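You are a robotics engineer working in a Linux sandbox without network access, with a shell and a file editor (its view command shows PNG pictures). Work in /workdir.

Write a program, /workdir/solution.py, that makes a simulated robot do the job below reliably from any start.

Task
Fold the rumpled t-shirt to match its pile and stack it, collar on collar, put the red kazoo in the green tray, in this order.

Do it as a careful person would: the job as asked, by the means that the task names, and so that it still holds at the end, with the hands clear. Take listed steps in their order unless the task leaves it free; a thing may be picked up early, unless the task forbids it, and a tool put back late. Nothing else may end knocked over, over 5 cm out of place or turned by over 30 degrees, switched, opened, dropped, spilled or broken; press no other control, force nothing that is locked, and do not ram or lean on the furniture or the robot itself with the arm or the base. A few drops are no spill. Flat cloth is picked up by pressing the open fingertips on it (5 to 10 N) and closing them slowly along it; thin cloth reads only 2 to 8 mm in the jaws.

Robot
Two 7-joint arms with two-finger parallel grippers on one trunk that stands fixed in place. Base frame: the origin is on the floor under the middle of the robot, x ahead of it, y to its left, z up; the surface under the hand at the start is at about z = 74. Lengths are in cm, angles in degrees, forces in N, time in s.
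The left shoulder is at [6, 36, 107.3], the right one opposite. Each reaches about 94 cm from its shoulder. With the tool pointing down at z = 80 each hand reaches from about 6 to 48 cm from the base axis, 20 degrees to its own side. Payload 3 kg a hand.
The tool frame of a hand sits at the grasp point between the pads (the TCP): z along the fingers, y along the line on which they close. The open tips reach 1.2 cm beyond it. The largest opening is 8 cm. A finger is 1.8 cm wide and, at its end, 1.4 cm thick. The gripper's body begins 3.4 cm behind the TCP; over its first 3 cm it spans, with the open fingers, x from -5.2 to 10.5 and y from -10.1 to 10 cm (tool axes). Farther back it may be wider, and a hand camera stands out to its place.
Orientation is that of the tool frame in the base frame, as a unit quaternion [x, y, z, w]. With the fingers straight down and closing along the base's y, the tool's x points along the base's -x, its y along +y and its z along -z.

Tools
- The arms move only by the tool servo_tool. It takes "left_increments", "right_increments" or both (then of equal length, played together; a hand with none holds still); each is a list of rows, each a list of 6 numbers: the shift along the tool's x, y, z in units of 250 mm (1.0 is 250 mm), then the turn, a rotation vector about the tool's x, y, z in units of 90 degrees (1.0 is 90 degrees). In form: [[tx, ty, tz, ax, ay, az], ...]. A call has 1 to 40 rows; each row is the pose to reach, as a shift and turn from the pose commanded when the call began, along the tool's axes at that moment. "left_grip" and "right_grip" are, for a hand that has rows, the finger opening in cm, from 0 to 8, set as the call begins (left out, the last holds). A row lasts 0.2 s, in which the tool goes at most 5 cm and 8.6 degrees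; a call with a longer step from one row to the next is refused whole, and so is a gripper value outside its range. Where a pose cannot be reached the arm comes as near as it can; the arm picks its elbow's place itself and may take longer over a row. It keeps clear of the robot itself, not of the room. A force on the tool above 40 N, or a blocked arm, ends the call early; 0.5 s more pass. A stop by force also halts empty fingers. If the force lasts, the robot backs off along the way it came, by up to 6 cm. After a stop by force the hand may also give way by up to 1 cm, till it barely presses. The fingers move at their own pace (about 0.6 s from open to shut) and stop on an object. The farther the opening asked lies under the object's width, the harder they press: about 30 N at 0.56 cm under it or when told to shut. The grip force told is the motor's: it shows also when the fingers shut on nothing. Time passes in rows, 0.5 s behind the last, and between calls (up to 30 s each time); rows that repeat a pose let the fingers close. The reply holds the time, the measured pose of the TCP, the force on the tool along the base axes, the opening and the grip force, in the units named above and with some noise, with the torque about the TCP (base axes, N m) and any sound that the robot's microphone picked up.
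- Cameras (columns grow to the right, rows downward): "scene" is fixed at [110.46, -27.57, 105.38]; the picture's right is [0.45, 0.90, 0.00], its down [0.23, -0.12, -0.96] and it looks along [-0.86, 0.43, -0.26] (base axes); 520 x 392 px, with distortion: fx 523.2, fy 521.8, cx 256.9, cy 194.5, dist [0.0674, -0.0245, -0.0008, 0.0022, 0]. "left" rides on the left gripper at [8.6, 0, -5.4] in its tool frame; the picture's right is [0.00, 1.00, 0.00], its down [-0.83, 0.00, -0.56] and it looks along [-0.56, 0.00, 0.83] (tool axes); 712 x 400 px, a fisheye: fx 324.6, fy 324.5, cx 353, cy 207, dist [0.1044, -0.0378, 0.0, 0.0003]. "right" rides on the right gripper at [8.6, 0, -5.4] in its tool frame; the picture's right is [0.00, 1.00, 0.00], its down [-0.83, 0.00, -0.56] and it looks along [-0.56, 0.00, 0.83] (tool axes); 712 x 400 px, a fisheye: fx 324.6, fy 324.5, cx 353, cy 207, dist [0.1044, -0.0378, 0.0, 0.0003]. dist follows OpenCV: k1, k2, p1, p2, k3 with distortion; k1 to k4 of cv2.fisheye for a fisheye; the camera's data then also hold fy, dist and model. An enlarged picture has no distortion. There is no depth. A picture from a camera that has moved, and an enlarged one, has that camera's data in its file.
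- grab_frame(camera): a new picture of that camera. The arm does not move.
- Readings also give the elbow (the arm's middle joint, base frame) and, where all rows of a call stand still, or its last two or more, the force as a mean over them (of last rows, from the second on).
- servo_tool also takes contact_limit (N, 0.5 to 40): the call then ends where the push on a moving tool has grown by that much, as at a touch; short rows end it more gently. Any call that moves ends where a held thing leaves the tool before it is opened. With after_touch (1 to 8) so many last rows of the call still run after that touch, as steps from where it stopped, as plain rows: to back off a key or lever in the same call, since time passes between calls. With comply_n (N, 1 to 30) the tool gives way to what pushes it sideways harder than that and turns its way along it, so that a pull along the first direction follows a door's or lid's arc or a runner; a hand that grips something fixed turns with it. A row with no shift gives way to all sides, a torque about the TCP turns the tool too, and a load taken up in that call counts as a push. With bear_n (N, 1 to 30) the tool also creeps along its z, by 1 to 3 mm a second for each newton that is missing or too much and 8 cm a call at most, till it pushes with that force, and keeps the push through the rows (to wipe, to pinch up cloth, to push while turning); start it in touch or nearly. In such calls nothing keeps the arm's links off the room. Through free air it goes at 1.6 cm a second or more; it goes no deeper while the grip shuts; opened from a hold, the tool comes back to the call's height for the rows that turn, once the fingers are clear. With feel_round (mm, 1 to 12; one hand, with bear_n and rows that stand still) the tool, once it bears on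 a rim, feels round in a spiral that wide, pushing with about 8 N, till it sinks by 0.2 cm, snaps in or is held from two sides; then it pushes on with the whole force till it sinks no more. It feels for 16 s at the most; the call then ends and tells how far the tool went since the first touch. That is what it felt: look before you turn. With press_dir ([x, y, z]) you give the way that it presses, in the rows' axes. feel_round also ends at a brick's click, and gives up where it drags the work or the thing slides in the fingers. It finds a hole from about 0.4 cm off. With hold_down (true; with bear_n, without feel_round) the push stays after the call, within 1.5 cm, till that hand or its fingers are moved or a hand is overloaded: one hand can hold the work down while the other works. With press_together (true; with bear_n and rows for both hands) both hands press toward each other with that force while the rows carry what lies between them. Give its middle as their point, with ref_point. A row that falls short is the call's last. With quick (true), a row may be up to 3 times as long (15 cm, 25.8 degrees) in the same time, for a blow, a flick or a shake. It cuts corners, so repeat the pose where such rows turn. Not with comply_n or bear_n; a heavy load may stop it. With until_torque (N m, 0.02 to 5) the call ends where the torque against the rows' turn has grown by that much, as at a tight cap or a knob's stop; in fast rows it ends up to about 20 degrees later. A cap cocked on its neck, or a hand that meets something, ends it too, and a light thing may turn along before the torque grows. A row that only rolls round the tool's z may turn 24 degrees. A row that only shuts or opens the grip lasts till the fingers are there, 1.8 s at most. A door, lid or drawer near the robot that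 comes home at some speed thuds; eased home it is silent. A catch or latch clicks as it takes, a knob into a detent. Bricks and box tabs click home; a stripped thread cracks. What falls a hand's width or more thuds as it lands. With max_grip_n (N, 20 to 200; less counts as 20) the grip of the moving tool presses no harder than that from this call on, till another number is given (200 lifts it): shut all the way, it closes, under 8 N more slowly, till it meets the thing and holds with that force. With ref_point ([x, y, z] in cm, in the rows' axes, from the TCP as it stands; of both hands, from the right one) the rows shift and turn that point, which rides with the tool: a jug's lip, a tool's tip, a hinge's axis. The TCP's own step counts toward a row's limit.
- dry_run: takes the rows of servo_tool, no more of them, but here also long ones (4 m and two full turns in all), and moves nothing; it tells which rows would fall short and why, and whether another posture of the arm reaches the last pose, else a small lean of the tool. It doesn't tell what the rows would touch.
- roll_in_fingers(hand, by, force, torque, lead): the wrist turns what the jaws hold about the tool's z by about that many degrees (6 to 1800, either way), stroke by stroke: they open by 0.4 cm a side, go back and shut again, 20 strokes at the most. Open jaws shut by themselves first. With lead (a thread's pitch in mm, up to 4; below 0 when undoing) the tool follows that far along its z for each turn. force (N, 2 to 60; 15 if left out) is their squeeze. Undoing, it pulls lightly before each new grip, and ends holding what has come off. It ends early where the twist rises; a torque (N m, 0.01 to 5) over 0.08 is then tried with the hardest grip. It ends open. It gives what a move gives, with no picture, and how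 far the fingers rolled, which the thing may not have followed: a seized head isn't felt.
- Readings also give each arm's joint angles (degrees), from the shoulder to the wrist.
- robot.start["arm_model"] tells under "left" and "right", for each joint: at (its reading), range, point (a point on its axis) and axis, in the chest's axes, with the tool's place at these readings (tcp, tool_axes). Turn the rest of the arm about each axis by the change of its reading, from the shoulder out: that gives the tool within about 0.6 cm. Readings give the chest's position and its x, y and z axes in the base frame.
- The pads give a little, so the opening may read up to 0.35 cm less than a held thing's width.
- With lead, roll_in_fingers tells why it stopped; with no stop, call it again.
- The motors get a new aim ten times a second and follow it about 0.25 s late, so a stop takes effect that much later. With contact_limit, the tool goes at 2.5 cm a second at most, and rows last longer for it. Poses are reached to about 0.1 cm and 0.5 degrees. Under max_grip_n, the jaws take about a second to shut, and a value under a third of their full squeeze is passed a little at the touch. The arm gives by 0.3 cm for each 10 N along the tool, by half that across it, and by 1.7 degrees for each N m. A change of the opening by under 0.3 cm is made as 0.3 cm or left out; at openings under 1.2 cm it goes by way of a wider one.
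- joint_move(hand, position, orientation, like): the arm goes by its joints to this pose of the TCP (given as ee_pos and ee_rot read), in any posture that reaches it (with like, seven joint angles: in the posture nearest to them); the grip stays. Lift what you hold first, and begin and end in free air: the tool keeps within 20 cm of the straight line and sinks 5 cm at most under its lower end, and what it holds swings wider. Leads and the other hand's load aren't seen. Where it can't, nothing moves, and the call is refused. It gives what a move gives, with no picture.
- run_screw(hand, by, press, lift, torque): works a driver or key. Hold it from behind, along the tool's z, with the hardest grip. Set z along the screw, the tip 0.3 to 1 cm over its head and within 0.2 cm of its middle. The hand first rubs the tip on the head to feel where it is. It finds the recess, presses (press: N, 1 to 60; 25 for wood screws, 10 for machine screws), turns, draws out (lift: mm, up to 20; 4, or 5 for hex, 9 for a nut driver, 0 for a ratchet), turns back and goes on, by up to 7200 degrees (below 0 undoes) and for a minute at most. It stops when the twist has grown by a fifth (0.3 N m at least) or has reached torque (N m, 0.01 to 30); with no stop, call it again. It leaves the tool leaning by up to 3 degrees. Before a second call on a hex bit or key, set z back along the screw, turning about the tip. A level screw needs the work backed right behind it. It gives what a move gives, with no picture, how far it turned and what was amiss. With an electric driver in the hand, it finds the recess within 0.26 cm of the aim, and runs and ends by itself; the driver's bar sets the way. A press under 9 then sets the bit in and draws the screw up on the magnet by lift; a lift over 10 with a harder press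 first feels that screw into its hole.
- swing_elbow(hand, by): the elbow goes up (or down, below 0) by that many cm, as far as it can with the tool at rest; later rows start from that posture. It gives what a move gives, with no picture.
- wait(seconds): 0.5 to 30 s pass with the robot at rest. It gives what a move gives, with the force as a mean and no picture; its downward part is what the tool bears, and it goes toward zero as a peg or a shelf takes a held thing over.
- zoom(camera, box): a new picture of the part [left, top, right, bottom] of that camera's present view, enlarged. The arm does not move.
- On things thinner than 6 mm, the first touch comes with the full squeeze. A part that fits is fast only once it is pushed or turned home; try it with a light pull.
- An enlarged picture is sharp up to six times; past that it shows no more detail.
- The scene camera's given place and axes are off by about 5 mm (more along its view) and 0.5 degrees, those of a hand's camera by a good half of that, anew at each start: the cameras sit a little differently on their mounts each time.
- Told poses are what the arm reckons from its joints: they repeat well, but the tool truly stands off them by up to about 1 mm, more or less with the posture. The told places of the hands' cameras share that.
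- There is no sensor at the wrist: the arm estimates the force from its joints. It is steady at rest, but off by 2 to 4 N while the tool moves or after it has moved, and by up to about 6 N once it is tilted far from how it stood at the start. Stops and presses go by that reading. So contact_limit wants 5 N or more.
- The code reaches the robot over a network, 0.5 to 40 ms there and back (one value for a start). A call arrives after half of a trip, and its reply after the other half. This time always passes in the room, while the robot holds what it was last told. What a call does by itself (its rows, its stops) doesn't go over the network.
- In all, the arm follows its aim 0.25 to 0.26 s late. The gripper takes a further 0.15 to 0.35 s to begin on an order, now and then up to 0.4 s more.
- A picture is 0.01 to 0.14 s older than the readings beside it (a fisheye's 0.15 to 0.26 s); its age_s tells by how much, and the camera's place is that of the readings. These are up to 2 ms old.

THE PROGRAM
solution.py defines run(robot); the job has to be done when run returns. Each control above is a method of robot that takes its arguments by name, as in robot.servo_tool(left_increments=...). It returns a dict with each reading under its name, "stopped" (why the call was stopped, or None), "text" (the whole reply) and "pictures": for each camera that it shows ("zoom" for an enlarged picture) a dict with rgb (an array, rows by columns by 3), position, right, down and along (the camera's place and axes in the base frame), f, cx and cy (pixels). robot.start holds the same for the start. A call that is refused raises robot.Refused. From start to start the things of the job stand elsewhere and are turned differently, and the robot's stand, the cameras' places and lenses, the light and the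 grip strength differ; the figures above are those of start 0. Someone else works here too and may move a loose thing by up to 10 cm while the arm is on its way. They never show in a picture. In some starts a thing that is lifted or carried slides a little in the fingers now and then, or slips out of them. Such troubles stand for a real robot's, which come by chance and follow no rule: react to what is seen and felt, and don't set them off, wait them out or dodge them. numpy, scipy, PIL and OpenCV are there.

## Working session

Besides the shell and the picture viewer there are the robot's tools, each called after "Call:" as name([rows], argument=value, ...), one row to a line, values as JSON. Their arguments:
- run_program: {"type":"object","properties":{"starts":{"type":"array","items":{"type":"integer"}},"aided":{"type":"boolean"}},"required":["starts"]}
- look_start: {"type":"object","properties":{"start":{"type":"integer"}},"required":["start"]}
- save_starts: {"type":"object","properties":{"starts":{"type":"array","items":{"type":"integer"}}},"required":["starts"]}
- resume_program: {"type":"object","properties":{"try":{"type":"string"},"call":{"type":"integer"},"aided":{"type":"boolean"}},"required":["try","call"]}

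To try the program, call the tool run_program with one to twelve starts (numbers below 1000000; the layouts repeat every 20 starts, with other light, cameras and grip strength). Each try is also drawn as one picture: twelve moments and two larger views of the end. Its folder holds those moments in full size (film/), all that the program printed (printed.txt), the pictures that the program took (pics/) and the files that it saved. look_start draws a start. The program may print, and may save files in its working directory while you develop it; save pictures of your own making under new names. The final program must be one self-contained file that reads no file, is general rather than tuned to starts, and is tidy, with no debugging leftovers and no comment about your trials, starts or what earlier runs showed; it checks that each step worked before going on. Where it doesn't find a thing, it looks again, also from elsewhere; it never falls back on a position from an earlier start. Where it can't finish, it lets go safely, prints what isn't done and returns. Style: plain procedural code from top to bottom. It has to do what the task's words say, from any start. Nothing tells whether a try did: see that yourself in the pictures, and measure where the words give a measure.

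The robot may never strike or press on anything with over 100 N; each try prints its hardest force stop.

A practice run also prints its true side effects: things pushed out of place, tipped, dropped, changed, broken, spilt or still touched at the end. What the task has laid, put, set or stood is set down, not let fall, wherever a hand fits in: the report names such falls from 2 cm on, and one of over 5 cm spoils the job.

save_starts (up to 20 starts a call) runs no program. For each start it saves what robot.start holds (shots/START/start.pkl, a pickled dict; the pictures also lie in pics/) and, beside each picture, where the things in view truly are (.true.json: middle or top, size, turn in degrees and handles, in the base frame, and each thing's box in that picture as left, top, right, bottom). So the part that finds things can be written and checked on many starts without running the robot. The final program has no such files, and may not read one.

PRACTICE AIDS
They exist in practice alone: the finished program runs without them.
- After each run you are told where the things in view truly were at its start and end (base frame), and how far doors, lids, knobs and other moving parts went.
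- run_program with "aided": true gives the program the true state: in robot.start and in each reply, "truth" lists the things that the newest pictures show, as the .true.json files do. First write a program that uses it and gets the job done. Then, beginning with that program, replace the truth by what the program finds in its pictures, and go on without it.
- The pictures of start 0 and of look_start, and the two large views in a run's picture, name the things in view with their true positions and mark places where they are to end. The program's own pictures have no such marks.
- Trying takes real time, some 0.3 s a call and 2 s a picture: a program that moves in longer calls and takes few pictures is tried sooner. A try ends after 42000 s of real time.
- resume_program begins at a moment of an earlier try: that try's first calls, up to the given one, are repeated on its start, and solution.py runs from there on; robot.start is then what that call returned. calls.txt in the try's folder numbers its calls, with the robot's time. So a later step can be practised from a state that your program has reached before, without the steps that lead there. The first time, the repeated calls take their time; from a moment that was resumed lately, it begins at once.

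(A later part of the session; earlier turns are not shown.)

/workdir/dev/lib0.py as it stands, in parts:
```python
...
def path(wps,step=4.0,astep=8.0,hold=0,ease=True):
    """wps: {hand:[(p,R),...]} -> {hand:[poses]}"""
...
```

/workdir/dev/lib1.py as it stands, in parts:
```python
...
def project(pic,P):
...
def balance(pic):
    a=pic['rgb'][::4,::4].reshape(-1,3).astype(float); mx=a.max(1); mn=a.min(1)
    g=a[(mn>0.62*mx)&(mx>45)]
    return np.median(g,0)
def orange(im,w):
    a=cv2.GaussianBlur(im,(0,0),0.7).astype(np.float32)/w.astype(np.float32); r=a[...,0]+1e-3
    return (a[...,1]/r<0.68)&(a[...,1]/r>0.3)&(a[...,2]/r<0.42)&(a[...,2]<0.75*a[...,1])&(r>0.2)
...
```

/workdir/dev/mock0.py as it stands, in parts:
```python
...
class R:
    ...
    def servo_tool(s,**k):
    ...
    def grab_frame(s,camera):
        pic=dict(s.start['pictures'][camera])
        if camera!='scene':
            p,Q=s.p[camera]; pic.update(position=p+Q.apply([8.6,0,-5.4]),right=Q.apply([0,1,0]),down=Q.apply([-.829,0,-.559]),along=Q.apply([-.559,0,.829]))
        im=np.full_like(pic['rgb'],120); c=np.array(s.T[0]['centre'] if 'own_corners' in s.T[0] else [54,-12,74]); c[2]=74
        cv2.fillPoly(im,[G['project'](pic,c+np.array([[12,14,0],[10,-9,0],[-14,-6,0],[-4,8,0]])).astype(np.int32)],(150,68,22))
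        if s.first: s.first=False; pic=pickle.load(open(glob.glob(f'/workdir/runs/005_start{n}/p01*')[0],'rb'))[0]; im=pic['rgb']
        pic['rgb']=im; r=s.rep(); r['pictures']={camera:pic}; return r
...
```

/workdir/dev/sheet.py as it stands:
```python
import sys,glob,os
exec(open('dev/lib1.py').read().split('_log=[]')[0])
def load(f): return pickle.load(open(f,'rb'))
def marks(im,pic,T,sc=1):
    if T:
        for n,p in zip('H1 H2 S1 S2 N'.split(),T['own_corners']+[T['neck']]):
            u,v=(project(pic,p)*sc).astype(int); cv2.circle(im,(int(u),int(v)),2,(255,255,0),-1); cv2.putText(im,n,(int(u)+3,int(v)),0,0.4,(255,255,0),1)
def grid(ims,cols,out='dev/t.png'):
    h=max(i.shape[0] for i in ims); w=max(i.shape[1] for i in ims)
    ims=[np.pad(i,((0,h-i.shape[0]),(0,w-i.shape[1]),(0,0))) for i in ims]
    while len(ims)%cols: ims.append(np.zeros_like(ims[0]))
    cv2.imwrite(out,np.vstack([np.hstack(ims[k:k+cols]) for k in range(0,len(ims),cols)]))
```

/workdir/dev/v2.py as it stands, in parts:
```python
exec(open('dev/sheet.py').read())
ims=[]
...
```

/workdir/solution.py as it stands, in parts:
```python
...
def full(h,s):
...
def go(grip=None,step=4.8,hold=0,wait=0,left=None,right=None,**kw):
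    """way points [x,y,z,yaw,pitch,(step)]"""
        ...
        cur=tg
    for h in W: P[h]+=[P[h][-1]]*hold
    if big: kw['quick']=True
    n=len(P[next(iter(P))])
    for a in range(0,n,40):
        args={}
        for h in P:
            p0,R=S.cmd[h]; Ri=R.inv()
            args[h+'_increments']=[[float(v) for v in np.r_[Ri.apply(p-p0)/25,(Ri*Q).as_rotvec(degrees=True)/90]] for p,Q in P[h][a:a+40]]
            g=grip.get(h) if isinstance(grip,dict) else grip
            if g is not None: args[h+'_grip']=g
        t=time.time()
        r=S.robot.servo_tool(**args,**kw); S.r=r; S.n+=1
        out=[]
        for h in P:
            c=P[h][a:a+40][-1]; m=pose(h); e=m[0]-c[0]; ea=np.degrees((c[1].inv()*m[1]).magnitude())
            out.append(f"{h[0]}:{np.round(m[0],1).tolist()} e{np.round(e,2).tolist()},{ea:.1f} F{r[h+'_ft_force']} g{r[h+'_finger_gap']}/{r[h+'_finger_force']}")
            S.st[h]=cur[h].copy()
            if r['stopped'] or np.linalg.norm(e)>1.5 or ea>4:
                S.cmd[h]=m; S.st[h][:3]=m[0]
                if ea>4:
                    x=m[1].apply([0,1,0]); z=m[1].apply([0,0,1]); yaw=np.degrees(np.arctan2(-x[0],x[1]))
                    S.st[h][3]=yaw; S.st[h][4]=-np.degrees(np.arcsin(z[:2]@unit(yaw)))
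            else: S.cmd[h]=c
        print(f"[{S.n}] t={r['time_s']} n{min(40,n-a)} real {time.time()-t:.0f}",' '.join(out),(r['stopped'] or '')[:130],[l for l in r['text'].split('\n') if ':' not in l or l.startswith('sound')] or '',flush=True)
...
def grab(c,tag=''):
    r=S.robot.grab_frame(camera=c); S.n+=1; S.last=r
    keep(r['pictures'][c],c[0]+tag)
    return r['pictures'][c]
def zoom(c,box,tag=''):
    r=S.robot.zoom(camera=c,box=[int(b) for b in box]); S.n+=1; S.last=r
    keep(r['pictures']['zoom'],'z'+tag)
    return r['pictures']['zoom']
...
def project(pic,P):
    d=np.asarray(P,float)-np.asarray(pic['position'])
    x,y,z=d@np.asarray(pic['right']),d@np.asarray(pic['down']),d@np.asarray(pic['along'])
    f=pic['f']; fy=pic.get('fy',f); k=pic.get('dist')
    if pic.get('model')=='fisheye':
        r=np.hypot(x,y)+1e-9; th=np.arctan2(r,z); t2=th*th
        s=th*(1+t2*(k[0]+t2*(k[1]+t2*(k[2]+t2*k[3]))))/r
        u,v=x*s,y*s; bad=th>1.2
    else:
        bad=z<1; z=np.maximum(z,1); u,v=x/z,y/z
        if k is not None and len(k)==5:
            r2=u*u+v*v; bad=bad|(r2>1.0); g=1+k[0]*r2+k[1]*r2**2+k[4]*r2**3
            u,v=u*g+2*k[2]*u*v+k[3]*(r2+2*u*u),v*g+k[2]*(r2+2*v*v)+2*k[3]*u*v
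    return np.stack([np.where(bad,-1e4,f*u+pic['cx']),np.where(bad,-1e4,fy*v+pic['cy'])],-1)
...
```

```bash
cd /workdir; cat > dev/v3.py <<'E'
import cv2,glob,numpy as np,json
exec(open('dev/sheet.py').read())
ims=[]
for s,tag in ((1,'lay4'),(0,'lay4'),(8,'lay4'),(5,'lay3'),(1,'lay3'),(14,'lay3')):
    pic,T,H=load(glob.glob(f'runs/006_start{s}/p*z{tag}.pkl')[0]); w=balance(pic)
    c=np.array(T['centre'][:2]); R=0.1
    X,Y=np.meshgrid(c[0]+np.arange(-26,26,R),c[1]+np.arange(-26,26,R),indexing='ij')
    uv=project(pic,np.stack([X,Y,np.full_like(X,74.4)],-1)).astype(np.float32)
    im=cv2.remap(pic['rgb'],uv[...,0],uv[...,1],cv2.INTER_LINEAR)
    m=orange(im,w)
    g=np.log(im[...,0].astype(np.float32)+5)
    b=cv2.GaussianBlur(g,(0,0),1.2)
    xx=cv2.Sobel(b,-1,2,0); yy=cv2.Sobel(b,-1,0,2); xy=cv2.Sobel(b,-1,1,1)
    lam=(xx+yy)/2+np.sqrt(((xx-yy)/2)**2+xy**2)
    lam*=cv2.erode(m.astype(np.uint8),np.ones((7,7)))
    ims.append(np.clip(lam*2500,0,255).astype(np.uint8)[...,None].repeat(3,2))
grid(ims,3)
E
python3 dev/v3.py
```

```text
(no output)
```

View /workdir/dev/t.png

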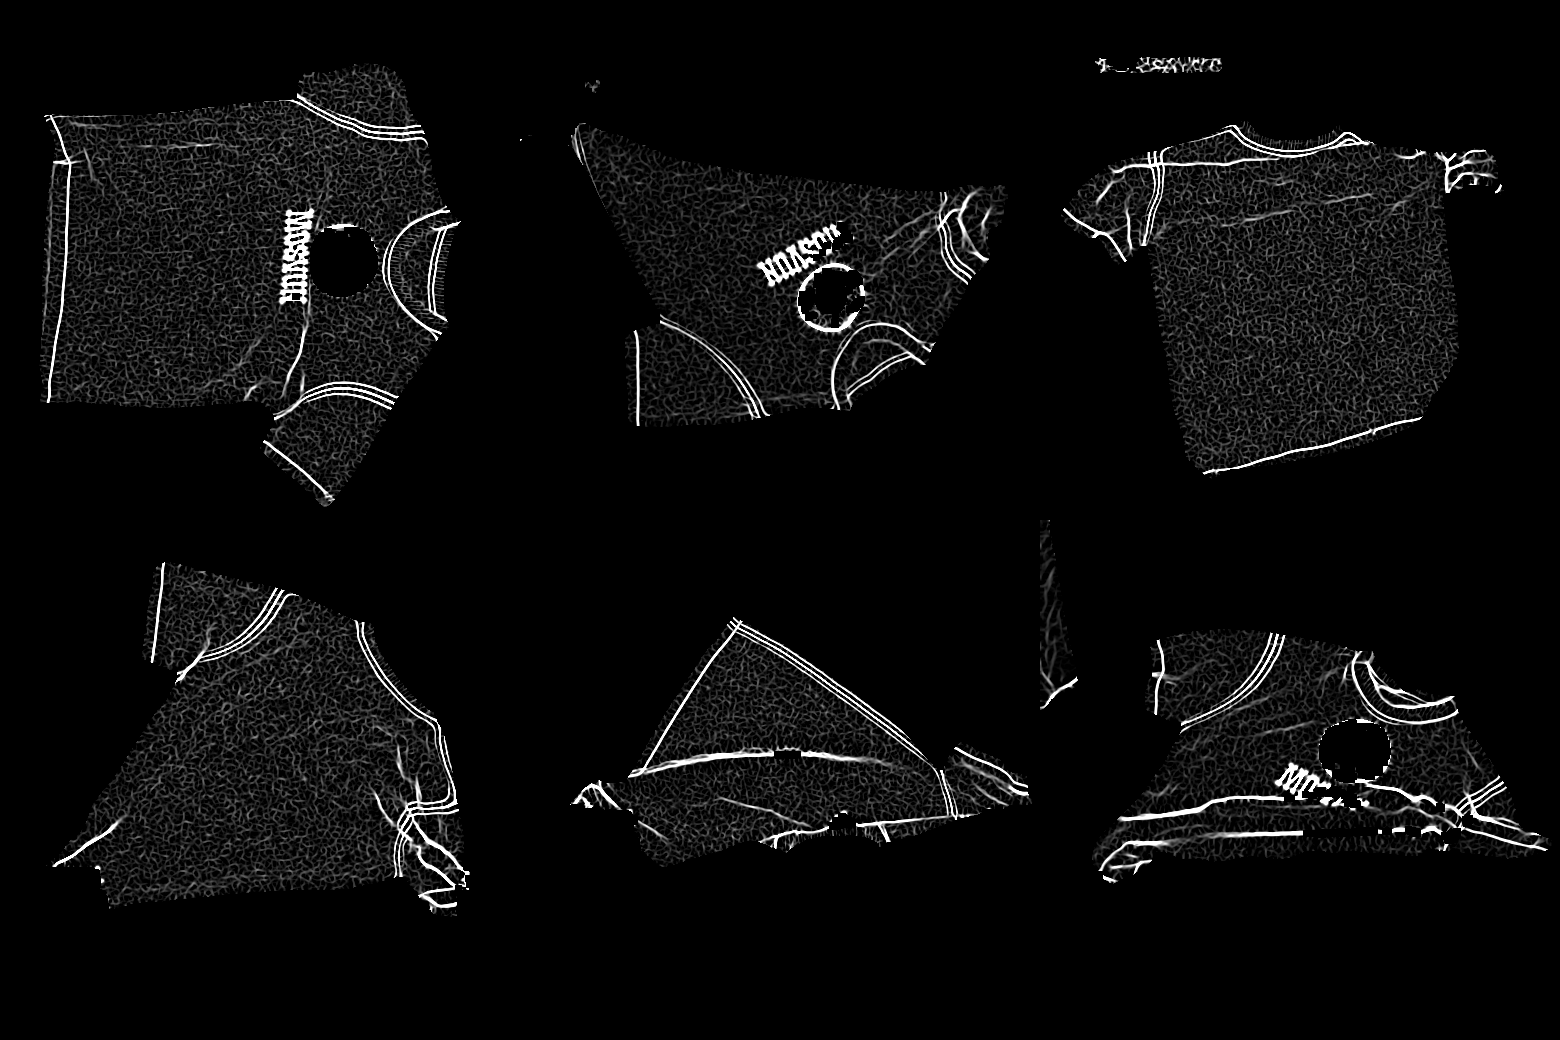

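```bash
mkdir -p /workdir/src; cd /workdir/src; cat > a_base.py <<'E'
"""Fold the rumpled t-shirt, stack it on its pile, then put the red kazoo in the green tray.

Lengths are in cm and angles in degrees, in the base frame. A hand's pose is
[x, y, z, yaw, lean_x, lean_y]: with yaw 0 the fingers close along y, and the lean
is the level direction in which they point, as long as their angle from the vertical.
"""
import cv2
import numpy as np
from scipy.spatial.transform import Rotation

TABLE = 74.0
HANDS = ("left", "right")
SIDE = {"left": 1, "right": -1}
SHOULDER = {"left": np.array([6, 36, 107.3]), "right": np.array([6, -36, 107.3])}
DOWN = Rotation.from_quat([0, 1, 0, 0])
REACH = 68.0  # from the shoulder to the wrist

# Maps of the table have x down the rows and y along the columns.
CELL = 0.2
CORNER = np.array([12.0, -104.0])
GRID = np.stack(np.meshgrid(np.arange(450), np.arange(820), indexing="ij"), -1) * CELL + CORNER

now = {}  # the robot, its last reply, the poses it was sent to and what is known of the table


class Failed(Exception):
    """A step cannot be finished."""


# ---------------------------------------------------------------- geometry

def unit(angle):
    return np.array([np.cos(np.radians(angle)), np.sin(np.radians(angle))])


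def heading(vector):
    return np.degrees(np.arctan2(vector[1], vector[0]))


def wrap(angle, period=360):
    return (angle + period / 2) % period - period / 2


def length(vector):
    return np.linalg.norm(vector, axis=-1)


def across(vector):
    return np.array([-vector[1], vector[0]])


def turned(points, angle):
    return np.asarray(points, float) @ np.array([unit(angle), across(unit(angle))])


def frame(pose):
    lean = Rotation.from_rotvec([pose[5], -pose[4], 0], degrees=True)
    return lean * Rotation.from_euler("z", pose[3], degrees=True) * DOWN


def wrist_distance(hand, position, lean):
    angle = np.radians(length(lean))
    fingers = np.append(np.radians(lean) * np.sinc(angle / np.pi), -np.cos(angle))
    arm = position - 20.7 * fingers - SHOULDER[hand]
    along = arm @ fingers
    return np.hypot(along, np.sqrt(max(arm @ arm - along ** 2, 0)) - 8.8)


def pose_at(hand, place, z, yaw, lean=(0, 0)):
    """A pose that leans away from the shoulder as much as it takes to reach the place."""
    position, lean = np.append(place, z), np.array(lean, float)
    outward = unit(heading(position - SHOULDER[hand]))
    while wrist_distance(hand, position, lean) > REACH and lean @ outward < 45:
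        lean = lean + outward
    return np.concatenate([position, [yaw], lean])


def easy_yaw(hand, place, yaw, period=180):
    """Of the yaws that close the fingers alike, the one in the middle of the wrist's range."""
    middle = heading(place - SHOULDER[hand][:2]) - 45 * SIDE[hand]
    return middle + wrap(yaw - middle, period)


# ---------------------------------------------------------------- moving

def measured(hand, near_yaw):
    rotation = Rotation.from_quat(now["reply"][hand + "_ee_rot"])
    fingers = rotation.apply([0, 0, 1])
    lean = unit(heading(fingers)) * np.degrees(np.arccos(np.clip(-fingers[2], -1, 1)))
    spin = frame([0, 0, 0, near_yaw, *lean]).inv() * rotation
    yaw = near_yaw - spin.as_rotvec(degrees=True)[2]
    return np.concatenate([now["reply"][hand + "_ee_pos"], [yaw], lean])


def gap(hand):
    return now["reply"][hand + "_finger_gap"]


def increments(hand, poses):
    origin = now[hand]
    back = frame(origin).inv()
    return [np.append(back.apply(pose[:3] - origin[:3]) / 25,
                      (back * frame(pose)).as_rotvec(degrees=True) / 90).tolist() for pose in poses]


def move(paths, steps, grip=None, pressing=False, **options):
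    """Take each hand through its way points, at so many cm a row; tell whether they got there."""
    steps = np.broadcast_to(steps, len(next(iter(paths.values()))))
    rows = {hand: [now[hand]] for hand in paths}
    for index, step in enumerate(steps):
        legs = {hand: path[index] - rows[hand][-1] for hand, path in paths.items()}
        swing = 20 if step > 5 else 8.3
        count = max(max(length(leg[:3]) / step, length(leg[3:]) / swing) for leg in legs.values())
        count = max(1, int(np.ceil(count - 1e-6)))
        for hand, leg in legs.items():
            rows[hand] += [rows[hand][-1] + leg * (k + 1) / count for k in range(count)]
    if max(steps) > 5:
        options["quick"] = True
    for first in range(1, len(next(iter(rows.values()))), 40):
        parts = {hand: poses[first:first + 40] for hand, poses in rows.items()}
        orders = {hand + "_increments": increments(hand, poses) for hand, poses in parts.items()}
        if grip is not None:
            orders.update({hand + "_grip": grip for hand in paths})
        now["reply"] = now["robot"].servo_tool(**orders, **options)
        arrived = not now["reply"]["stopped"]
        for hand, poses in parts.items():
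            actual = measured(hand, poses[-1][3])
            error = actual - poses[-1]
            arrived = arrived and length(error[:3]) < 1.5 and length(error[3:]) < 5
            slack = 1.0 if pressing else 0.35
            exact = length(error[:3]) < slack and length(error[3:]) < 3.5 * slack
            now[hand] = poses[-1] if exact and not now["reply"]["stopped"] else actual
        if not arrived:
            return False
    return True


def raised(hand, by):
    return now[hand] + [0, 0, by, 0, 0, 0]


def rest_pose(hand):
    return pose_at(hand, [40, 38 * SIDE[hand]], 108, -30 * SIDE[hand])


# ---------------------------------------------------------------- seeing

def project(picture, points):
    offset = np.asarray(points, np.float32) - np.float32(picture["position"])
    x, y, z = (offset @ np.float32(picture[axis]) for axis in ("right", "down", "along"))
    if picture.get("model") == "fisheye":
        radius = np.hypot(x, y) + 1e-6
        angle = np.arctan2(radius, z)
        scale = angle * np.polyval([*picture["dist"][::-1], 1], angle ** 2) / radius
        scale = np.where(angle < 1.2, scale, 1e4)
    else:
        scale = 1 / np.maximum(z, 1e-3)
    return np.stack([picture["f"] * x * scale + picture["cx"],
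                     picture.get("fy", picture["f"]) * y * scale + picture["cy"]], -1).astype(np.float32)


def from_above(picture, z, grid=GRID):
    """The picture as a map of the level plane at z, with the grey table's colour as 1."""
    pixels = picture["rgb"][::4, ::4].reshape(-1, 3).astype(np.float32)
    grey = pixels[(pixels.min(1) > 0.62 * pixels.max(1)) & (pixels.max(1) > 45)]
    white = np.median(grey, 0) if len(grey) else np.float32([110] * 3)
    image = cv2.GaussianBlur(picture["rgb"].astype(np.float32), (0, 0), 0.6) / white
    spots = project(picture, np.dstack([grid, np.full(grid.shape[:2], z)]))
    return cv2.remap(image, spots, None, cv2.INTER_LINEAR)


def coloured(image, name):
    red, green, blue = np.moveaxis(image, -1, 0)
    if name == "orange":
        return (red > 0.2) & (green > 0.37 * red) & (green < 0.68 * red) & (blue < 0.4 * red) & (blue < 0.68 * green)
    if name == "red":
        return (red > 0.3) & (green < 0.37 * red) & (blue < 0.37 * red) & (blue > 0.5 * green - 0.03)
    if name == "green":
        return (green > 0.15) & (red < 0.68 * green) & (blue < 0.75 * green)
    if name == "blue":
        return (blue > 0.25) & (red < 0.58 * blue) & (green < 0.72 * blue)
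    return (image.min(-1) > 0.75 * image.max(-1)) & (image.min(-1) > 0.4)


def grown(mask, by):
    """The mask widened by so many cm, or narrowed if that is negative."""
    if by < 0:
        return ~grown(~mask, -by)
    return cv2.distanceTransform((~mask).astype(np.uint8), cv2.DIST_L2, 5) * CELL <= by


def patches(mask, least):
    """The mask's patches of at least so many square cm, largest first and with their holes filled."""
    contours = cv2.findContours(mask.astype(np.uint8), cv2.RETR_EXTERNAL, cv2.CHAIN_APPROX_NONE)[0]
    contours = [contour for contour in contours if cv2.contourArea(contour) * CELL ** 2 >= least]
    contours.sort(key=cv2.contourArea, reverse=True)
    return [cv2.drawContours(np.zeros(mask.shape, np.uint8), [contour], -1, 1, -1) > 0 for contour in contours]


def polygon(points):
    cells = np.round((np.asarray(points) - CORNER)[:, ::-1] / CELL).astype(np.int32)
    return cv2.fillPoly(np.zeros(GRID.shape[:2], np.uint8), [cells], 1) > 0


def hull(points):
    return cv2.convexHull(np.float32(points))[:, 0]


def at(image, points):
    cells = np.round((np.asarray(points) - CORNER) / CELL).astype(int)
    cells = np.clip(cells, 0, np.array(image.shape[:2]) - 1)
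    return image[cells[..., 0], cells[..., 1]]


def box(mask):
    """Middle, length, width and long direction of the smallest rectangle round a patch."""
    middle, (first, second), angle = cv2.minAreaRect(np.float32(GRID[mask]))
    return np.array(middle), max(first, second), min(first, second), angle + 90 * (second > first)


def view_pose(hand, place, height, yaw=0, lean=28):
    """Where the hand holds its camera so high over a place."""
    pose = np.concatenate([[0, 0, 0, yaw], -lean * unit(yaw)])
    position = np.append(place, TABLE + height) - frame(pose).apply([8.6, 0, -5.4])
    return pose_at(hand, position[:2], position[2], yaw, pose[4:])


def snap(hand, region=None):
    """A picture from this hand's camera, enlarged to the given points if there are any."""
    if region is None:
        return now["robot"].grab_frame(camera=hand)["pictures"][hand]
    pose, lens = now[hand], now["robot"].start["pictures"][hand]
    axes = frame(pose).apply([[8.6, 0, -5.4], [0, 1, 0], [-0.83, 0, -0.56], [-0.56, 0, 0.83]])
    camera = dict(lens, position=pose[:3] + axes[0], right=axes[1], down=axes[2], along=axes[3])
    spots = project(camera, np.column_stack([region, np.full(len(region), TABLE)]))
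    limits = np.clip([spots.min(0), spots.max(0)], 0, lens["rgb"].shape[1::-1])
    return now["robot"].zoom(camera=hand, box=[int(value) for value in limits.ravel()])["pictures"]["zoom"]


def look(hand, place, height, yaw=0):
    pose = view_pose(hand, place, height, yaw)
    move({hand: [pose] * 3}, 9, grip=8)
    return snap(hand)
E
cat > b_table.py <<'E'


# ---------------------------------------------------------------- the table

def table_top(image):
    grey = patches(grown(coloured(image, "grey"), -1.0), 500)
    if not grey:
        raise Failed("the table is not in view")
    return grown(polygon(hull(GRID[grey[0]])), 0.8)


def squareness(mask):
    _, long, wide, _ = box(mask)
    return mask.sum() * CELL ** 2 / (long * wide)


def white_label(picture, z, region):
    """Where the white middle of the print lies on the plane at z, or None."""
    image = from_above(picture, z)
    dark = grown(grown((image[..., 0] < 0.6 * np.median(image[region, 0])) & region, 0.4), -0.4)
    for disc in patches(dark, 14):
        label = grown(disc, -1.2) & (image[..., 2] > 0.55)
        if label.sum() * CELL ** 2 > 0.8:
            return GRID[label].mean(0)
    return None


def survey():
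    """Find the table, the pile, the rumpled shirt and the things to keep clear of."""
    for place in ([50, -14], [56, -34], [50, 6], [62, -20]):
        pose = view_pose("right", place, 56)
        move({"left": [rest_pose("left")] * 3, "right": [pose] * 3}, 9, grip=8)
        picture = snap("right")
        image = from_above(picture, TABLE)
        now["table"] = table_top(image)
        shirts = sorted(patches(coloured(image, "orange") & now["table"], 150), key=squareness)
        things = [patches(coloured(image, name) & now["table"], 6) for name in ("green", "red", "blue")]
        if len(shirts) >= 2 and things[0] and things[1]:
            now["things"] = grown(np.any(sum(things, []), 0), 0.5)
            now["shirt"] = GRID[shirts[0]].mean(0)
            now["pile"] = GRID[shirts[-1]].mean(0)
            return picture, shirts[-1]
    raise Failed("the shirt, its pile, the kazoo and the tray were not all found")


def pile_height(first, patch, second):
    """The height at which two pictures agree on the place of the top shirt's print."""
    spots = [white_label(picture, TABLE, grown(patch, 3)) for picture in (first, second)]
    if spots[0] is None or spots[1] is None:
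        return None
    slopes = [(spot - picture["position"][:2]) / (picture["position"][2] - TABLE)
              for spot, picture in zip(spots, (first, second))]
    change = slopes[0] - slopes[1]
    return TABLE + (spots[0] - spots[1]) @ change / (change @ change)
E
cat > e_kazoo.py <<'E'


# ---------------------------------------------------------------- the kazoo

def spot(picture, colour, z, least):
    """The box round the largest patch of a colour on the table, or None."""
    mask = coloured(from_above(picture, z), colour) & grown(now["table"], 2)
    found = patches(grown(grown(mask, -0.25), 2.0), 5 * least)
    return box(mask & found[0]) if found else None


def find(colour, z, least, near):
    """Look for a thing round its last place, then from farther off."""
    for shift, height in (([0, 0], 38), ([0, -14], 50), ([8, 12], 50), ([-8, 0], 54)):
        found = spot(look("left", near + shift, height), colour, z, least)
        if found is not None:
            return found
    raise Failed(f"the {colour} thing was not found")


def inside(kazoo, tray):
    ends = turned(kazoo[0] + np.outer([-0.5, 0.5], kazoo[1] * unit(kazoo[3])) - tray[0], -tray[3])
    return bool((abs(ends) < np.array([tray[1], tray[2]]) / 2).all())


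def pick_kazoo(kazoo, floor):
    """Take the kazoo across its middle, following it if it is moved."""
    for _ in range(4):
        place, yaw = kazoo[0], easy_yaw("left", kazoo[0], kazoo[3])
        if not move({"left": [pose_at("left", place, TABLE + 16, yaw)] * 3}, 8, grip=4.6):
            return False
        kazoo = spot(snap("left"), "red", floor + 1.2, 8)
        if kazoo is None:
            return False
        if length(kazoo[0] - place) < 1.5 and abs(wrap(kazoo[3] - yaw, 180)) < 10:
            break
    else:
        return False
    place, yaw = kazoo[0], yaw + wrap(kazoo[3] - yaw, 180)
    low = pose_at("left", place, floor + 1.6, yaw)
    if not (move({"left": [low + [0, 0, 4, 0, 0, 0]]}, 3) and move({"left": [low]}, 0.5, contact_limit=8)):
        move({"left": [raised("left", 10)]}, 3)
        return False
    move({"left": [low] * 2}, 1, grip=0, max_grip_n=20)
    move({"left": [raised("left", 3), raised("left", 12)]}, [1.5, 3])
    return gap("left") > 1


def set_kazoo_down(tray):
    """Lower the kazoo along the tray until it rests on the tray's floor, and let go."""
    yaw = now["left"][3] + wrap(tray[3] - now["left"][3], 180)
    if abs(yaw - easy_yaw("left", tray[0], yaw)) > 1:
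        yaw = easy_yaw("left", tray[0], yaw)
    for _ in range(3):
        beside = tray[0] + 15 * across(unit(yaw)) * np.sign(across(unit(yaw)) @ (SHOULDER["left"][:2] - tray[0]) * -1)
        move({"left": [view_pose("left", beside, 34, yaw, 15)] * 3}, 4.8)
        seen = spot(snap("left"), "green", TABLE + 1.25, 40)
        if seen is not None and seen[1] * seen[2] > 0.85 * tray[1] * tray[2]:
            tray = seen
        yaw += wrap(tray[3] - yaw, 180)
        move({"left": [pose_at("left", tray[0], z, yaw) for z in (TABLE + 12, TABLE + 6)]}, [4.8, 3])
        if gap("left") < 1:
            return
        move({"left": [pose_at("left", tray[0], TABLE + 1.7, yaw)]}, 0.4, contact_limit=6)
        if now["left"][2] < TABLE + 3.2:
            break
        move({"left": [raised("left", 10)]}, 3)
    move({"left": [now["left"]]}, 1, grip=4.2)
    move({"left": [raised("left", 3), raised("left", 14)]}, [1.5, 4])


def put_kazoo_in_tray():
    near = GRID[now["things"]].mean(0)
    for _ in range(5):
        tray = find("green", TABLE + 1.25, 40, near)
        kazoo = spot(snap("left"), "red", TABLE + 1.2, 8) or find("red", TABLE + 1.2, 8, near)
        if inside(kazoo, tray):
            return
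        if pick_kazoo(kazoo, TABLE):
            set_kazoo_down(tray)
        near = tray[0]
    raise Failed("the red kazoo is not in the green tray")
E
cat > hook.py <<'E'


# ======== development harness ========
import os, pickle, time, traceback
cv2.setNumThreads(1)
_log = []
def print(*a, **k):
    if not _log: _log.append(open('log.txt', 'w'))
    _log[0].write(' '.join(str(x) for x in a) + '\n'); _log[0].flush()
class Spy:
    def __init__(s, robot):
        s.r = robot; s.start = robot.start; s.Refused = robot.Refused; s.n = 0; s.T = robot.start.get('truth'); s.cpu = time.process_time()
    def __getattr__(s, name):
        def call(**k):
            import sys
            f = sys._getframe(1); names = []
            while f and f.f_code.co_name != 'run': names.append(f.f_code.co_name); f = f.f_back
            t = time.time(); cpu = time.process_time() - s.cpu
            r = getattr(s.r, name)(**k); s.n += 1; s.cpu = time.process_time()
            who = '<'.join(n for n in names[:4] if n not in ('move', 'snap'))
            if name == 'dry_run': return r
            if r.get('pictures') and name in ('grab_frame', 'zoom'):
                s.T = r.get('truth'); pic = next(iter(r['pictures'].values()))
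                pickle.dump((pic, s.T, {h: now[h] for h in HANDS}), open(f'p{s.n:03d}_{names[1] if len(names)>1 else ""}.pkl', 'wb'))
                T = [x for x in s.T or [] if x['name'] == 'orange t-shirt']
                print(f'[{s.n}] PIC {who} cpu {cpu:.1f}', {k: v for k, v in T[0].items() if k not in ('name',)} if T else '')
            else:
                out = []
                for h in HANDS:
                    if h + '_increments' in k:
                        rows = k[h + '_increments']; e = np.array(r[h + '_ee_pos']) - (now[h][:3] + frame(now[h]).apply(np.array(rows[-1][:3]) * 25))
                        out.append(f"{h[0]}{np.round(r[h+'_ee_pos'],1).tolist()} e{np.round(e,1).tolist()} F{r[h+'_ft_force']} g{r[h+'_finger_gap']}/{r[h+'_finger_force']}")
                extra = [l for l in r['text'].split('\n') if l and not l.startswith(('left', 'right', 'time_s', 'chest'))]
                print(f"[{s.n}] t{r['time_s']} n{len(rows) if out else 0} real{time.time()-t:.0f} cpu{cpu:.1f} {who}", ' '.join(out), extra or '', 'STOP' if r['stopped'] else '')
            return r
        return call
_run = run
def run(robot):
    now['id'] = int(os.getcwd().split('start')[-1].split('_')[0])
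    try: _run(Spy(robot))
    except Exception: print(traceback.format_exc())
E
cat > probe.py <<'E'


def dry(paths, tag):
    r = now['robot'].dry_run(**{h + '_increments': increments(h, p) for h, p in paths.items()})
    if not now.get('shown'): now['shown'] = 1; print({k: v for k, v in r.items() if k != 'truth'})
    print('DRY', tag, '|', r['text'].replace('\n', ' / ')[:420])

def run(robot):
    now.update(robot=robot, reply=robot.start)
    now.update({hand: measured(hand, 0) for hand in HANDS})
    first, patch = survey()
    second = look('right', now['pile'], 36)
    z = pile_height(first, patch, second); print('height', z)
    m = patches(coloured(from_above(second, 78.9), 'orange') & grown(patch, 4), 150)[0]
    c, L, W, a = box(m); a = wrap(a, 180); print('pile', c, L, W, a)
    e = c - unit(a) * 9.5
    for yaw in (a - 90, a + 90):
        for lean in (0, 20, 40):
            dry({'right': [pose_at('right', c, 105, yaw / 2), pose_at('right', c + unit(a) * 10, 102, yaw), pose_at('right', e, 81, yaw, unit(a) * lean)]}, f'place {yaw:.0f} {lean}')
    move({'right': [view_pose('right', now['shirt'], 56)]}, 9)
    c = now['shirt']
    for phi in (90, 60, 120, 30):
        for d in (14, 18, 24, 30):
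            for yl, yr in ((-90, 90), (-90, -90), (0, 0)):
                if (phi + d + now['id']) % 1: continue
                P = {}
                for h, y in (('left', yl), ('right', yr)):
                    k = SIDE[h]; y = y + phi - 90
                    P[h] = [pose_at(h, c + unit(phi) * k * 22, 100, y), pose_at(h, c + unit(phi) * k * d / 2, 86, y), pose_at(h, c + unit(phi) * k * d / 2, 75.5, y)]
                if now['id'] in (0, 2, 16): dry(P, f'pair phi{phi} d{d} {yl} {yr}')
    move({'right': [rest_pose('right')]}, 9)
    put_kazoo_in_tray()
    move({'left': [rest_pose('left')]}, 9)
    print('done')
E
cat a_base.py b_table.py e_kazoo.py probe.py hook.py > ../solution.py; cd ..; python3 - <<'E'
import pickle,glob,numpy as np
G={}; exec(open('solution.py').read(),G)
for s in (0,2,3,6,7):
    pic=pickle.load(open(glob.glob(f'runs/006_start{s}/p01*')[0],'rb'))[0]
    import time; t=time.time()
    im=G['from_above'](pic,74); tb=G['table_top'](im); G['now']['table']=tb
    sh=sorted(G['patches'](G['coloured'](im,'orange')&tb,150),key=G['squareness'])
    print(s,[round(G['squareness'](m),2) for m in sh],[[G['GRID'][m].mean(0).round(1) for m in G['patches'](G['coloured'](im,n)&tb,6)] for n in ('green','red','blue')],G['white_label'](pic,74,G['grown'](sh[-1],3)),G['spot'](pic,'red',75.2,8),G['spot'](pic,'green',75.2,40),time.time()-t)
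E
```

```text
0 [np.float64(0.71), np.float64(0.93)] [[array([36.3, 22.1])], [array([51. , 21.6])], [array([57.8, 28.2])]] [ 50.98014184 -52.53758865] (array([51.4346199, 23.3730793]), 11.178619384765625, 1.8042672872543335, 78.69003295898438) (array([36.56248474, 21.28805542]), 17.071340560913086, 11.135028839111328, 91.2730348110199) 0.5499489307403564
2 [np.float64(0.7), np.float64(0.92)] [[array([45.9,  6.4])], [array([73.7, 32.8]), array([58.9,  3.6])], [array([70.7,  7.1])]] [ 56.95087719 -78.13216374] (array([69.        , 31.60000038]), 31.60000228881836, 9.60000228881836, 180.0) (array([45.90296936,  5.97029686]), 16.756425857543945, 11.263821601867676, 95.71058750152588) 0.6265318393707275
3 [np.float64(0.65), np.float64(0.92)] [[array([43.6, 31.5])], [], [array([65.6, 33.3]), array([64.4, 26.3])]] [ 56.708      -39.44933333] (array([57.38917923, 30.13513374]), 11.639448165893555, 1.7755082845687866, 80.53765106201172) (array([43.66721725, 30.54027748]), 17.734228134155273, 11.19983959197998, 94.92710971832275) 0.5912075042724609
6 [np.float64(0.76), np.float64(0.92)] [[array([40. , 26.7])], [array([54. , 29.8]), array([56.6, 23.3])], [array([63.3, 36.1]), array([64.6, 29.3])]] [ 56.4647482  -40.74532374] (array([76.80000305, 53.5       ]), 27.200000762939453, 2.5999984741210938, 180.0) (array([40.15031052, 25.80392456]), 17.67133140563965, 11.432847023010254, 85.48599243164062) 0.6098206043243408
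7 [np.float64(0.73), np.float64(0.92)] [[array([39.1, 16.4])], [array([71.7, 44. ]), array([50. , 25.9])], [array([57.2, 21.6])]] [ 45.11643836 -53.00958904] (array([70.8999939 , 42.70000076]), 18.599998474121094, 1.0, 180.0) (array([39.29685211, 15.71303463]), 17.309770584106445, 11.316377639770508, 103.5704116821289) 0.592632532119751
```

```bash
cd /workdir; python3 - <<'E'
import pickle,glob,numpy as np,cv2
exec(open('dev/sheet.py').read())
ims=[]
for s in (2,7,3,6):
    pic=pickle.load(open(glob.glob(f'runs/006_start{s}/p01*')[0],'rb'))[0]; im=np.clip(pic['rgb'][:,:,::-1]*1.3,0,255).astype(np.uint8).copy(); print(pic['f'],pic['cx'],pic['cy'],im.shape)
    for k in (0.2,0.3,0.4): cv2.line(im,(0,int(pic['cy']+k*pic['f'])),(712,int(pic['cy']+k*pic['f'])),(0,255,0),1)
    ims.append(im)
grid(ims,2)
for s in range(20):
    st=pickle.load(open(f'shots/{s}/start.pkl','rb')); p=st['pictures']['right']; R=Rot.from_quat(st['right_ee_rot'])
    print(s,p['rgb'].shape,round(p['f']),p.get('model'),R.inv().apply(p['position']-np.array(st['right_ee_pos'])).round(1),R.inv().apply(p['along']).round(2))
E
```

```text
324.6 353.0 207.0 (400, 712, 3)
324.6 353.0 207.0 (400, 712, 3)
324.6 353.0 207.0 (400, 712, 3)
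324.6 353.0 207.0 (400, 712, 3)
0 (400, 712, 3) 325 fisheye [ 8.7 -0.  -5.5] [-0.56  0.    0.83]
1 (400, 712, 3) 325 fisheye [ 8.6  0.1 -5.5] [-0.56  0.    0.83]
2 (400, 712, 3) 325 fisheye [ 8.5 -0.  -5.5] [-0.56  0.    0.83]
3 (400, 712, 3) 325 fisheye [ 8.5 -0.1 -5.5] [-0.56 -0.    0.83]
4 (400, 712, 3) 325 fisheye [ 8.5  0.1 -5.5] [-0.56 -0.    0.83]
5 (400, 712, 3) 325 fisheye [ 8.7  0.1 -5.5] [-0.56 -0.    0.83]
6 (400, 712, 3) 325 fisheye [ 8.7 -0.  -5.5] [-0.56  0.    0.83]
7 (400, 712, 3) 325 fisheye [ 8.8  0.1 -5.4] [-0.56 -0.    0.83]
8 (400, 712, 3) 325 fisheye [ 8.8 -0.  -5.5] [-0.56  0.    0.83]
9 (400, 712, 3) 325 fisheye [ 8.6  0.1 -5.5] [-0.56 -0.    0.83]
10 (400, 712, 3) 325 fisheye [ 8.5  0.1 -5.5] [-0.56 -0.    0.83]
11 (400, 712, 3) 325 fisheye [ 8.6  0.1 -5.5] [-0.56  0.    0.83]
12 (400, 712, 3) 325 fisheye [ 8.7 -0.  -5.5] [-0.56  0.    0.83]
13 (400, 712, 3) 325 fisheye [ 8.7  0.1 -5.5] [-0.56  0.    0.83]
14 (400, 712, 3) 325 fisheye [ 8.6 -0.1 -5.5] [-0.56 -0.    0.83]
15 (400, 712, 3) 325 fisheye [ 8.7 -0.1 -5.5] [-0.56  0.    0.83]
16 (400, 712, 3) 325 fisheye [ 8.5 -0.  -5.5] [-0.56 -0.    0.83]
17 (400, 712, 3) 325 fisheye [ 8.6 -0.1 -5.5] [-0.56 -0.    0.83]
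18 (400, 712, 3) 325 fisheye [ 8.5  0.  -5.5] [-0.56 -0.    0.83]
19 (400, 712, 3) 325 fisheye [ 8.6 -0.1 -5.5] [-0.56 -0.    0.83]
```

View /workdir/dev/t.png

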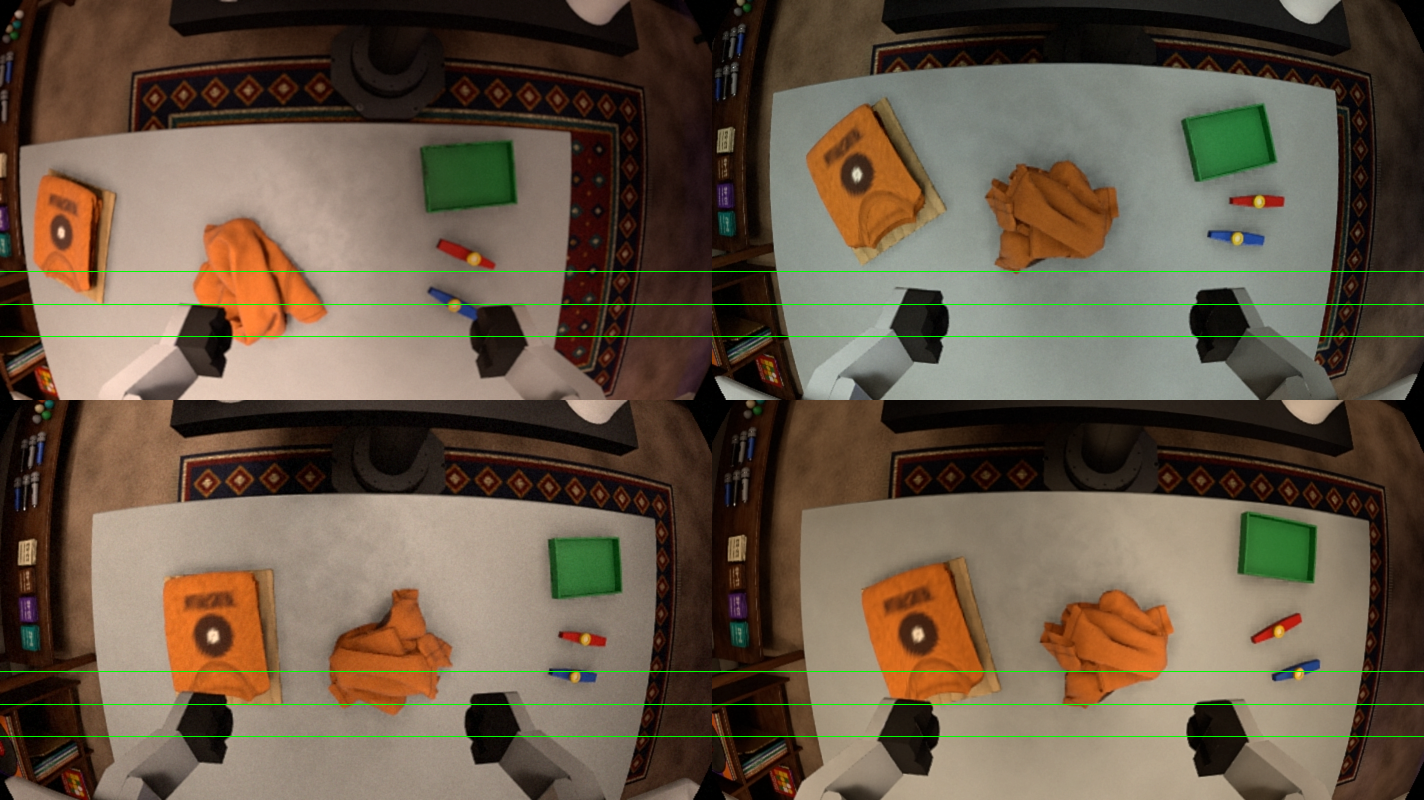

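```bash
cd /workdir/src; python3 - <<'E'
import re
s=open('b_table.py').read()
s=s.replace('''def table_top(image):
    grey = patches(grown(coloured(image, "grey"), -1.0), 500)
    if not grey:
        raise Failed("the table is not in view")
    return grown(polygon(hull(GRID[grey[0]])), 0.8)
''','''def table_top(picture, image):
    """The rectangle round the grey top, leaving out the part of the picture that shows the fingers."""
    spots = (project(picture, np.dstack([GRID, np.full(GRID.shape[:2], TABLE)]))
             - [picture["cx"], picture["cy"]]) / picture["f"]
    fingers = (spots[..., 1] > 0.22) & (abs(spots[..., 0]) > 0.27)
    grey = patches(grown(coloured(image, "grey") & ~fingers, -1.0), 500)
    if not grey:
        return np.zeros_like(fingers)
    return grown(polygon(cv2.boxPoints(cv2.minAreaRect(np.float32(GRID[grey[0]])))), 0.6)


def things_of(image, colour):
    """The patches of a colour on the table, joined across small gaps such as a kazoo's cap."""
    mask = coloured(image, colour) & grown(now["table"], -1.0)
    solid = grown(grown(mask, -0.25), 0.45) & mask
    return patches(grown(grown(solid, 2.5), -2.45) | solid, 6)
''')
s=s.replace('now["table"] = table_top(image)','now["table"] = table_top(picture, image)')
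s=s.replace('things = [patches(coloured(image, name) & now["table"], 6) for name in ("green", "red", "blue")]','things = [things_of(image, colour) for colour in ("green", "red", "blue")]')
s=s.replace('([50, -14], [56, -34], [50, 6], [62, -20])','([47, -15], [54, -34], [47, 4], [60, -20])').replace('view_pose("right", place, 56)','view_pose("right", place, 62, lean=22)')
open('b_table.py','w').write(s)
s=open('e_kazoo.py').read()
a=s.index('def spot('); b=s.index('def find(')
s=s[:a]+'''def spot(picture, colour, z):
    """The box round the largest patch of a colour on the table, or None."""
    found = things_of(from_above(picture, z), colour)
    return box(found[0]) if found else None


'''+s[b:]
s=s.replace('colour, z, least, near','colour, z, near').replace('colour, z, least)','colour, z)').replace(', 8)',')').replace(', 8, near',', near').replace(', 40, near',', near').replace(', 40)',')')
open('e_kazoo.py','w').write(s)
E
grep -n "spot(\|find(\|\* 3}" e_kazoo.py; cat a_base.py b_table.py e_kazoo.py probe.py hook.py > ../solution.py; cd ..; python3 - <<'E'
import pickle,glob,numpy as np
G={}; exec(open('solution.py').read(),G)
for s in (0,1,2,3,4,5,6,7,8,10,11,14):
    pic=pickle.load(open(glob.glob(f'runs/006_start{s}/p01*')[0],'rb'))[0]
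    im=G['from_above'](pic,74); tb=G['table_top'](pic,im); G['now']['table']=tb
    print(s,G['GRID'][tb].min(0),G['GRID'][tb].max(0),[[np.r_[G['box'](m)].round(1).tolist() for m in G['things_of'](im,n)] for n in ('green','red','blue')])
E
```

```text
5:def spot(picture, colour, z):
11:def find(colour, z, near):
14:        found = spot(look("left", near + shift, height), colour, z)
29:        if not move({"left": [pose_at("left", place, TABLE + 16, yaw)] * 3}, 8, grip=4.6):
31:        kazoo = spot(snap("left"), "red", floor + 1.2)
55:        move({"left": [view_pose("left", beside, 34, yaw, 15)] * 3}, 4.8)
56:        seen = spot(snap("left"), "green", TABLE + 1.25)
74:        tray = find("green", TABLE + 1.25, near)
75:        kazoo = spot(snap("left"), "red", TABLE + 1.2) or find("red", TABLE + 1.2, near)
0 [ 27. -73.] [89.6 46.6] [[[36.3, 22.1, 17.4, 11.4, 90.0]], [[51.5, 24.2, 11.5, 1.9, 78.7]], [[57.3, 24.5, 11.7, 2.2, 81.3]]]
1 [ 26.8 -78.4] [89.6 41.4] [[[36.5, 21.9, 17.8, 11.6, 110.6]], [[50.9, 25.0, 11.7, 2.1, 70.7]], [[60.1, 18.8, 11.7, 2.2, 84.3]]]
2 [ 37.  -93.8] [90. 27.] [[[45.9, 6.4, 17.2, 11.5, 95.6]], [[60.1, 6.0, 11.4, 2.1, 63.4]], [[69.0, 4.3, 11.1, 2.3, 59.0]]]
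3 [ 32.2 -67.6] [90.  52.2] [[[43.6, 31.5, 18.2, 11.5, 95.0]], [[57.7, 31.1, 12.0, 1.9, 82.6]], [[65.0, 29.5, 12.1, 2.2, 80.5]]]
4 [ 27.4 -72.6] [89.8 46.8] [[[34.7, 21.0, 17.8, 11.6, 88.6]], [[48.7, 29.7, 11.9, 2.3, 104.0]], [[56.5, 24.3, 12.0, 2.3, 71.6]]]
5 [ 27.2 -72.6] [89.4 47.8] [[[36.0, 21.7, 17.8, 11.8, 82.3]], [[50.1, 21.0, 11.8, 2.3, 108.4]], [[60.3, 26.6, 12.0, 2.2, 90.0]]]
6 [ 31.8 -68.2] [90.  52.6] [[[40.0, 26.7, 18.1, 11.7, 85.6]], [[55.3, 26.5, 11.8, 2.4, 109.3]], [[64.0, 32.6, 12.2, 2.5, 98.4]]]
7 [ 26.6 -77.4] [89.4 42.8] [[[39.2, 16.4, 17.8, 11.6, 104.0]], [[49.9, 22.1, 11.8, 1.8, 90.0]], [[56.9, 18.1, 11.9, 2.2, 84.6]]]
8 [ 27.  -71.4] [89.8 47.6] [[[39.5, 22.1, 17.7, 11.8, 75.3]], [[50.5, 25.2, 12.0, 1.8, 90.0]], [[57.9, 26.6, 12.1, 2.1, 87.3]]]
10 [ 31.8 -72.8] [90.2 46.8] [[[41.0, 21.6, 17.5, 11.3, 97.1]], [[54.3, 23.8, 11.2, 1.7, 92.1]], [[64.3, 23.0, 11.6, 2.2, 90.0]]]
11 [ 26.4 -72.2] [89.6 48.6] [[[38.7, 24.6, 18.1, 11.6, 103.8]], [[50.4, 22.4, 11.8, 2.0, 81.9]], [[56.5, 26.2, 12.0, 2.1, 87.4]]]
14 [ 27.4 -68. ] [89.8 51.4] [[[36.0, 30.7, 18.0, 11.5, 94.6]], [[48.9, 33.6, 11.5, 2.5, 135.0]], [[59.8, 31.2, 12.1, 2.2, 86.8]]]
```

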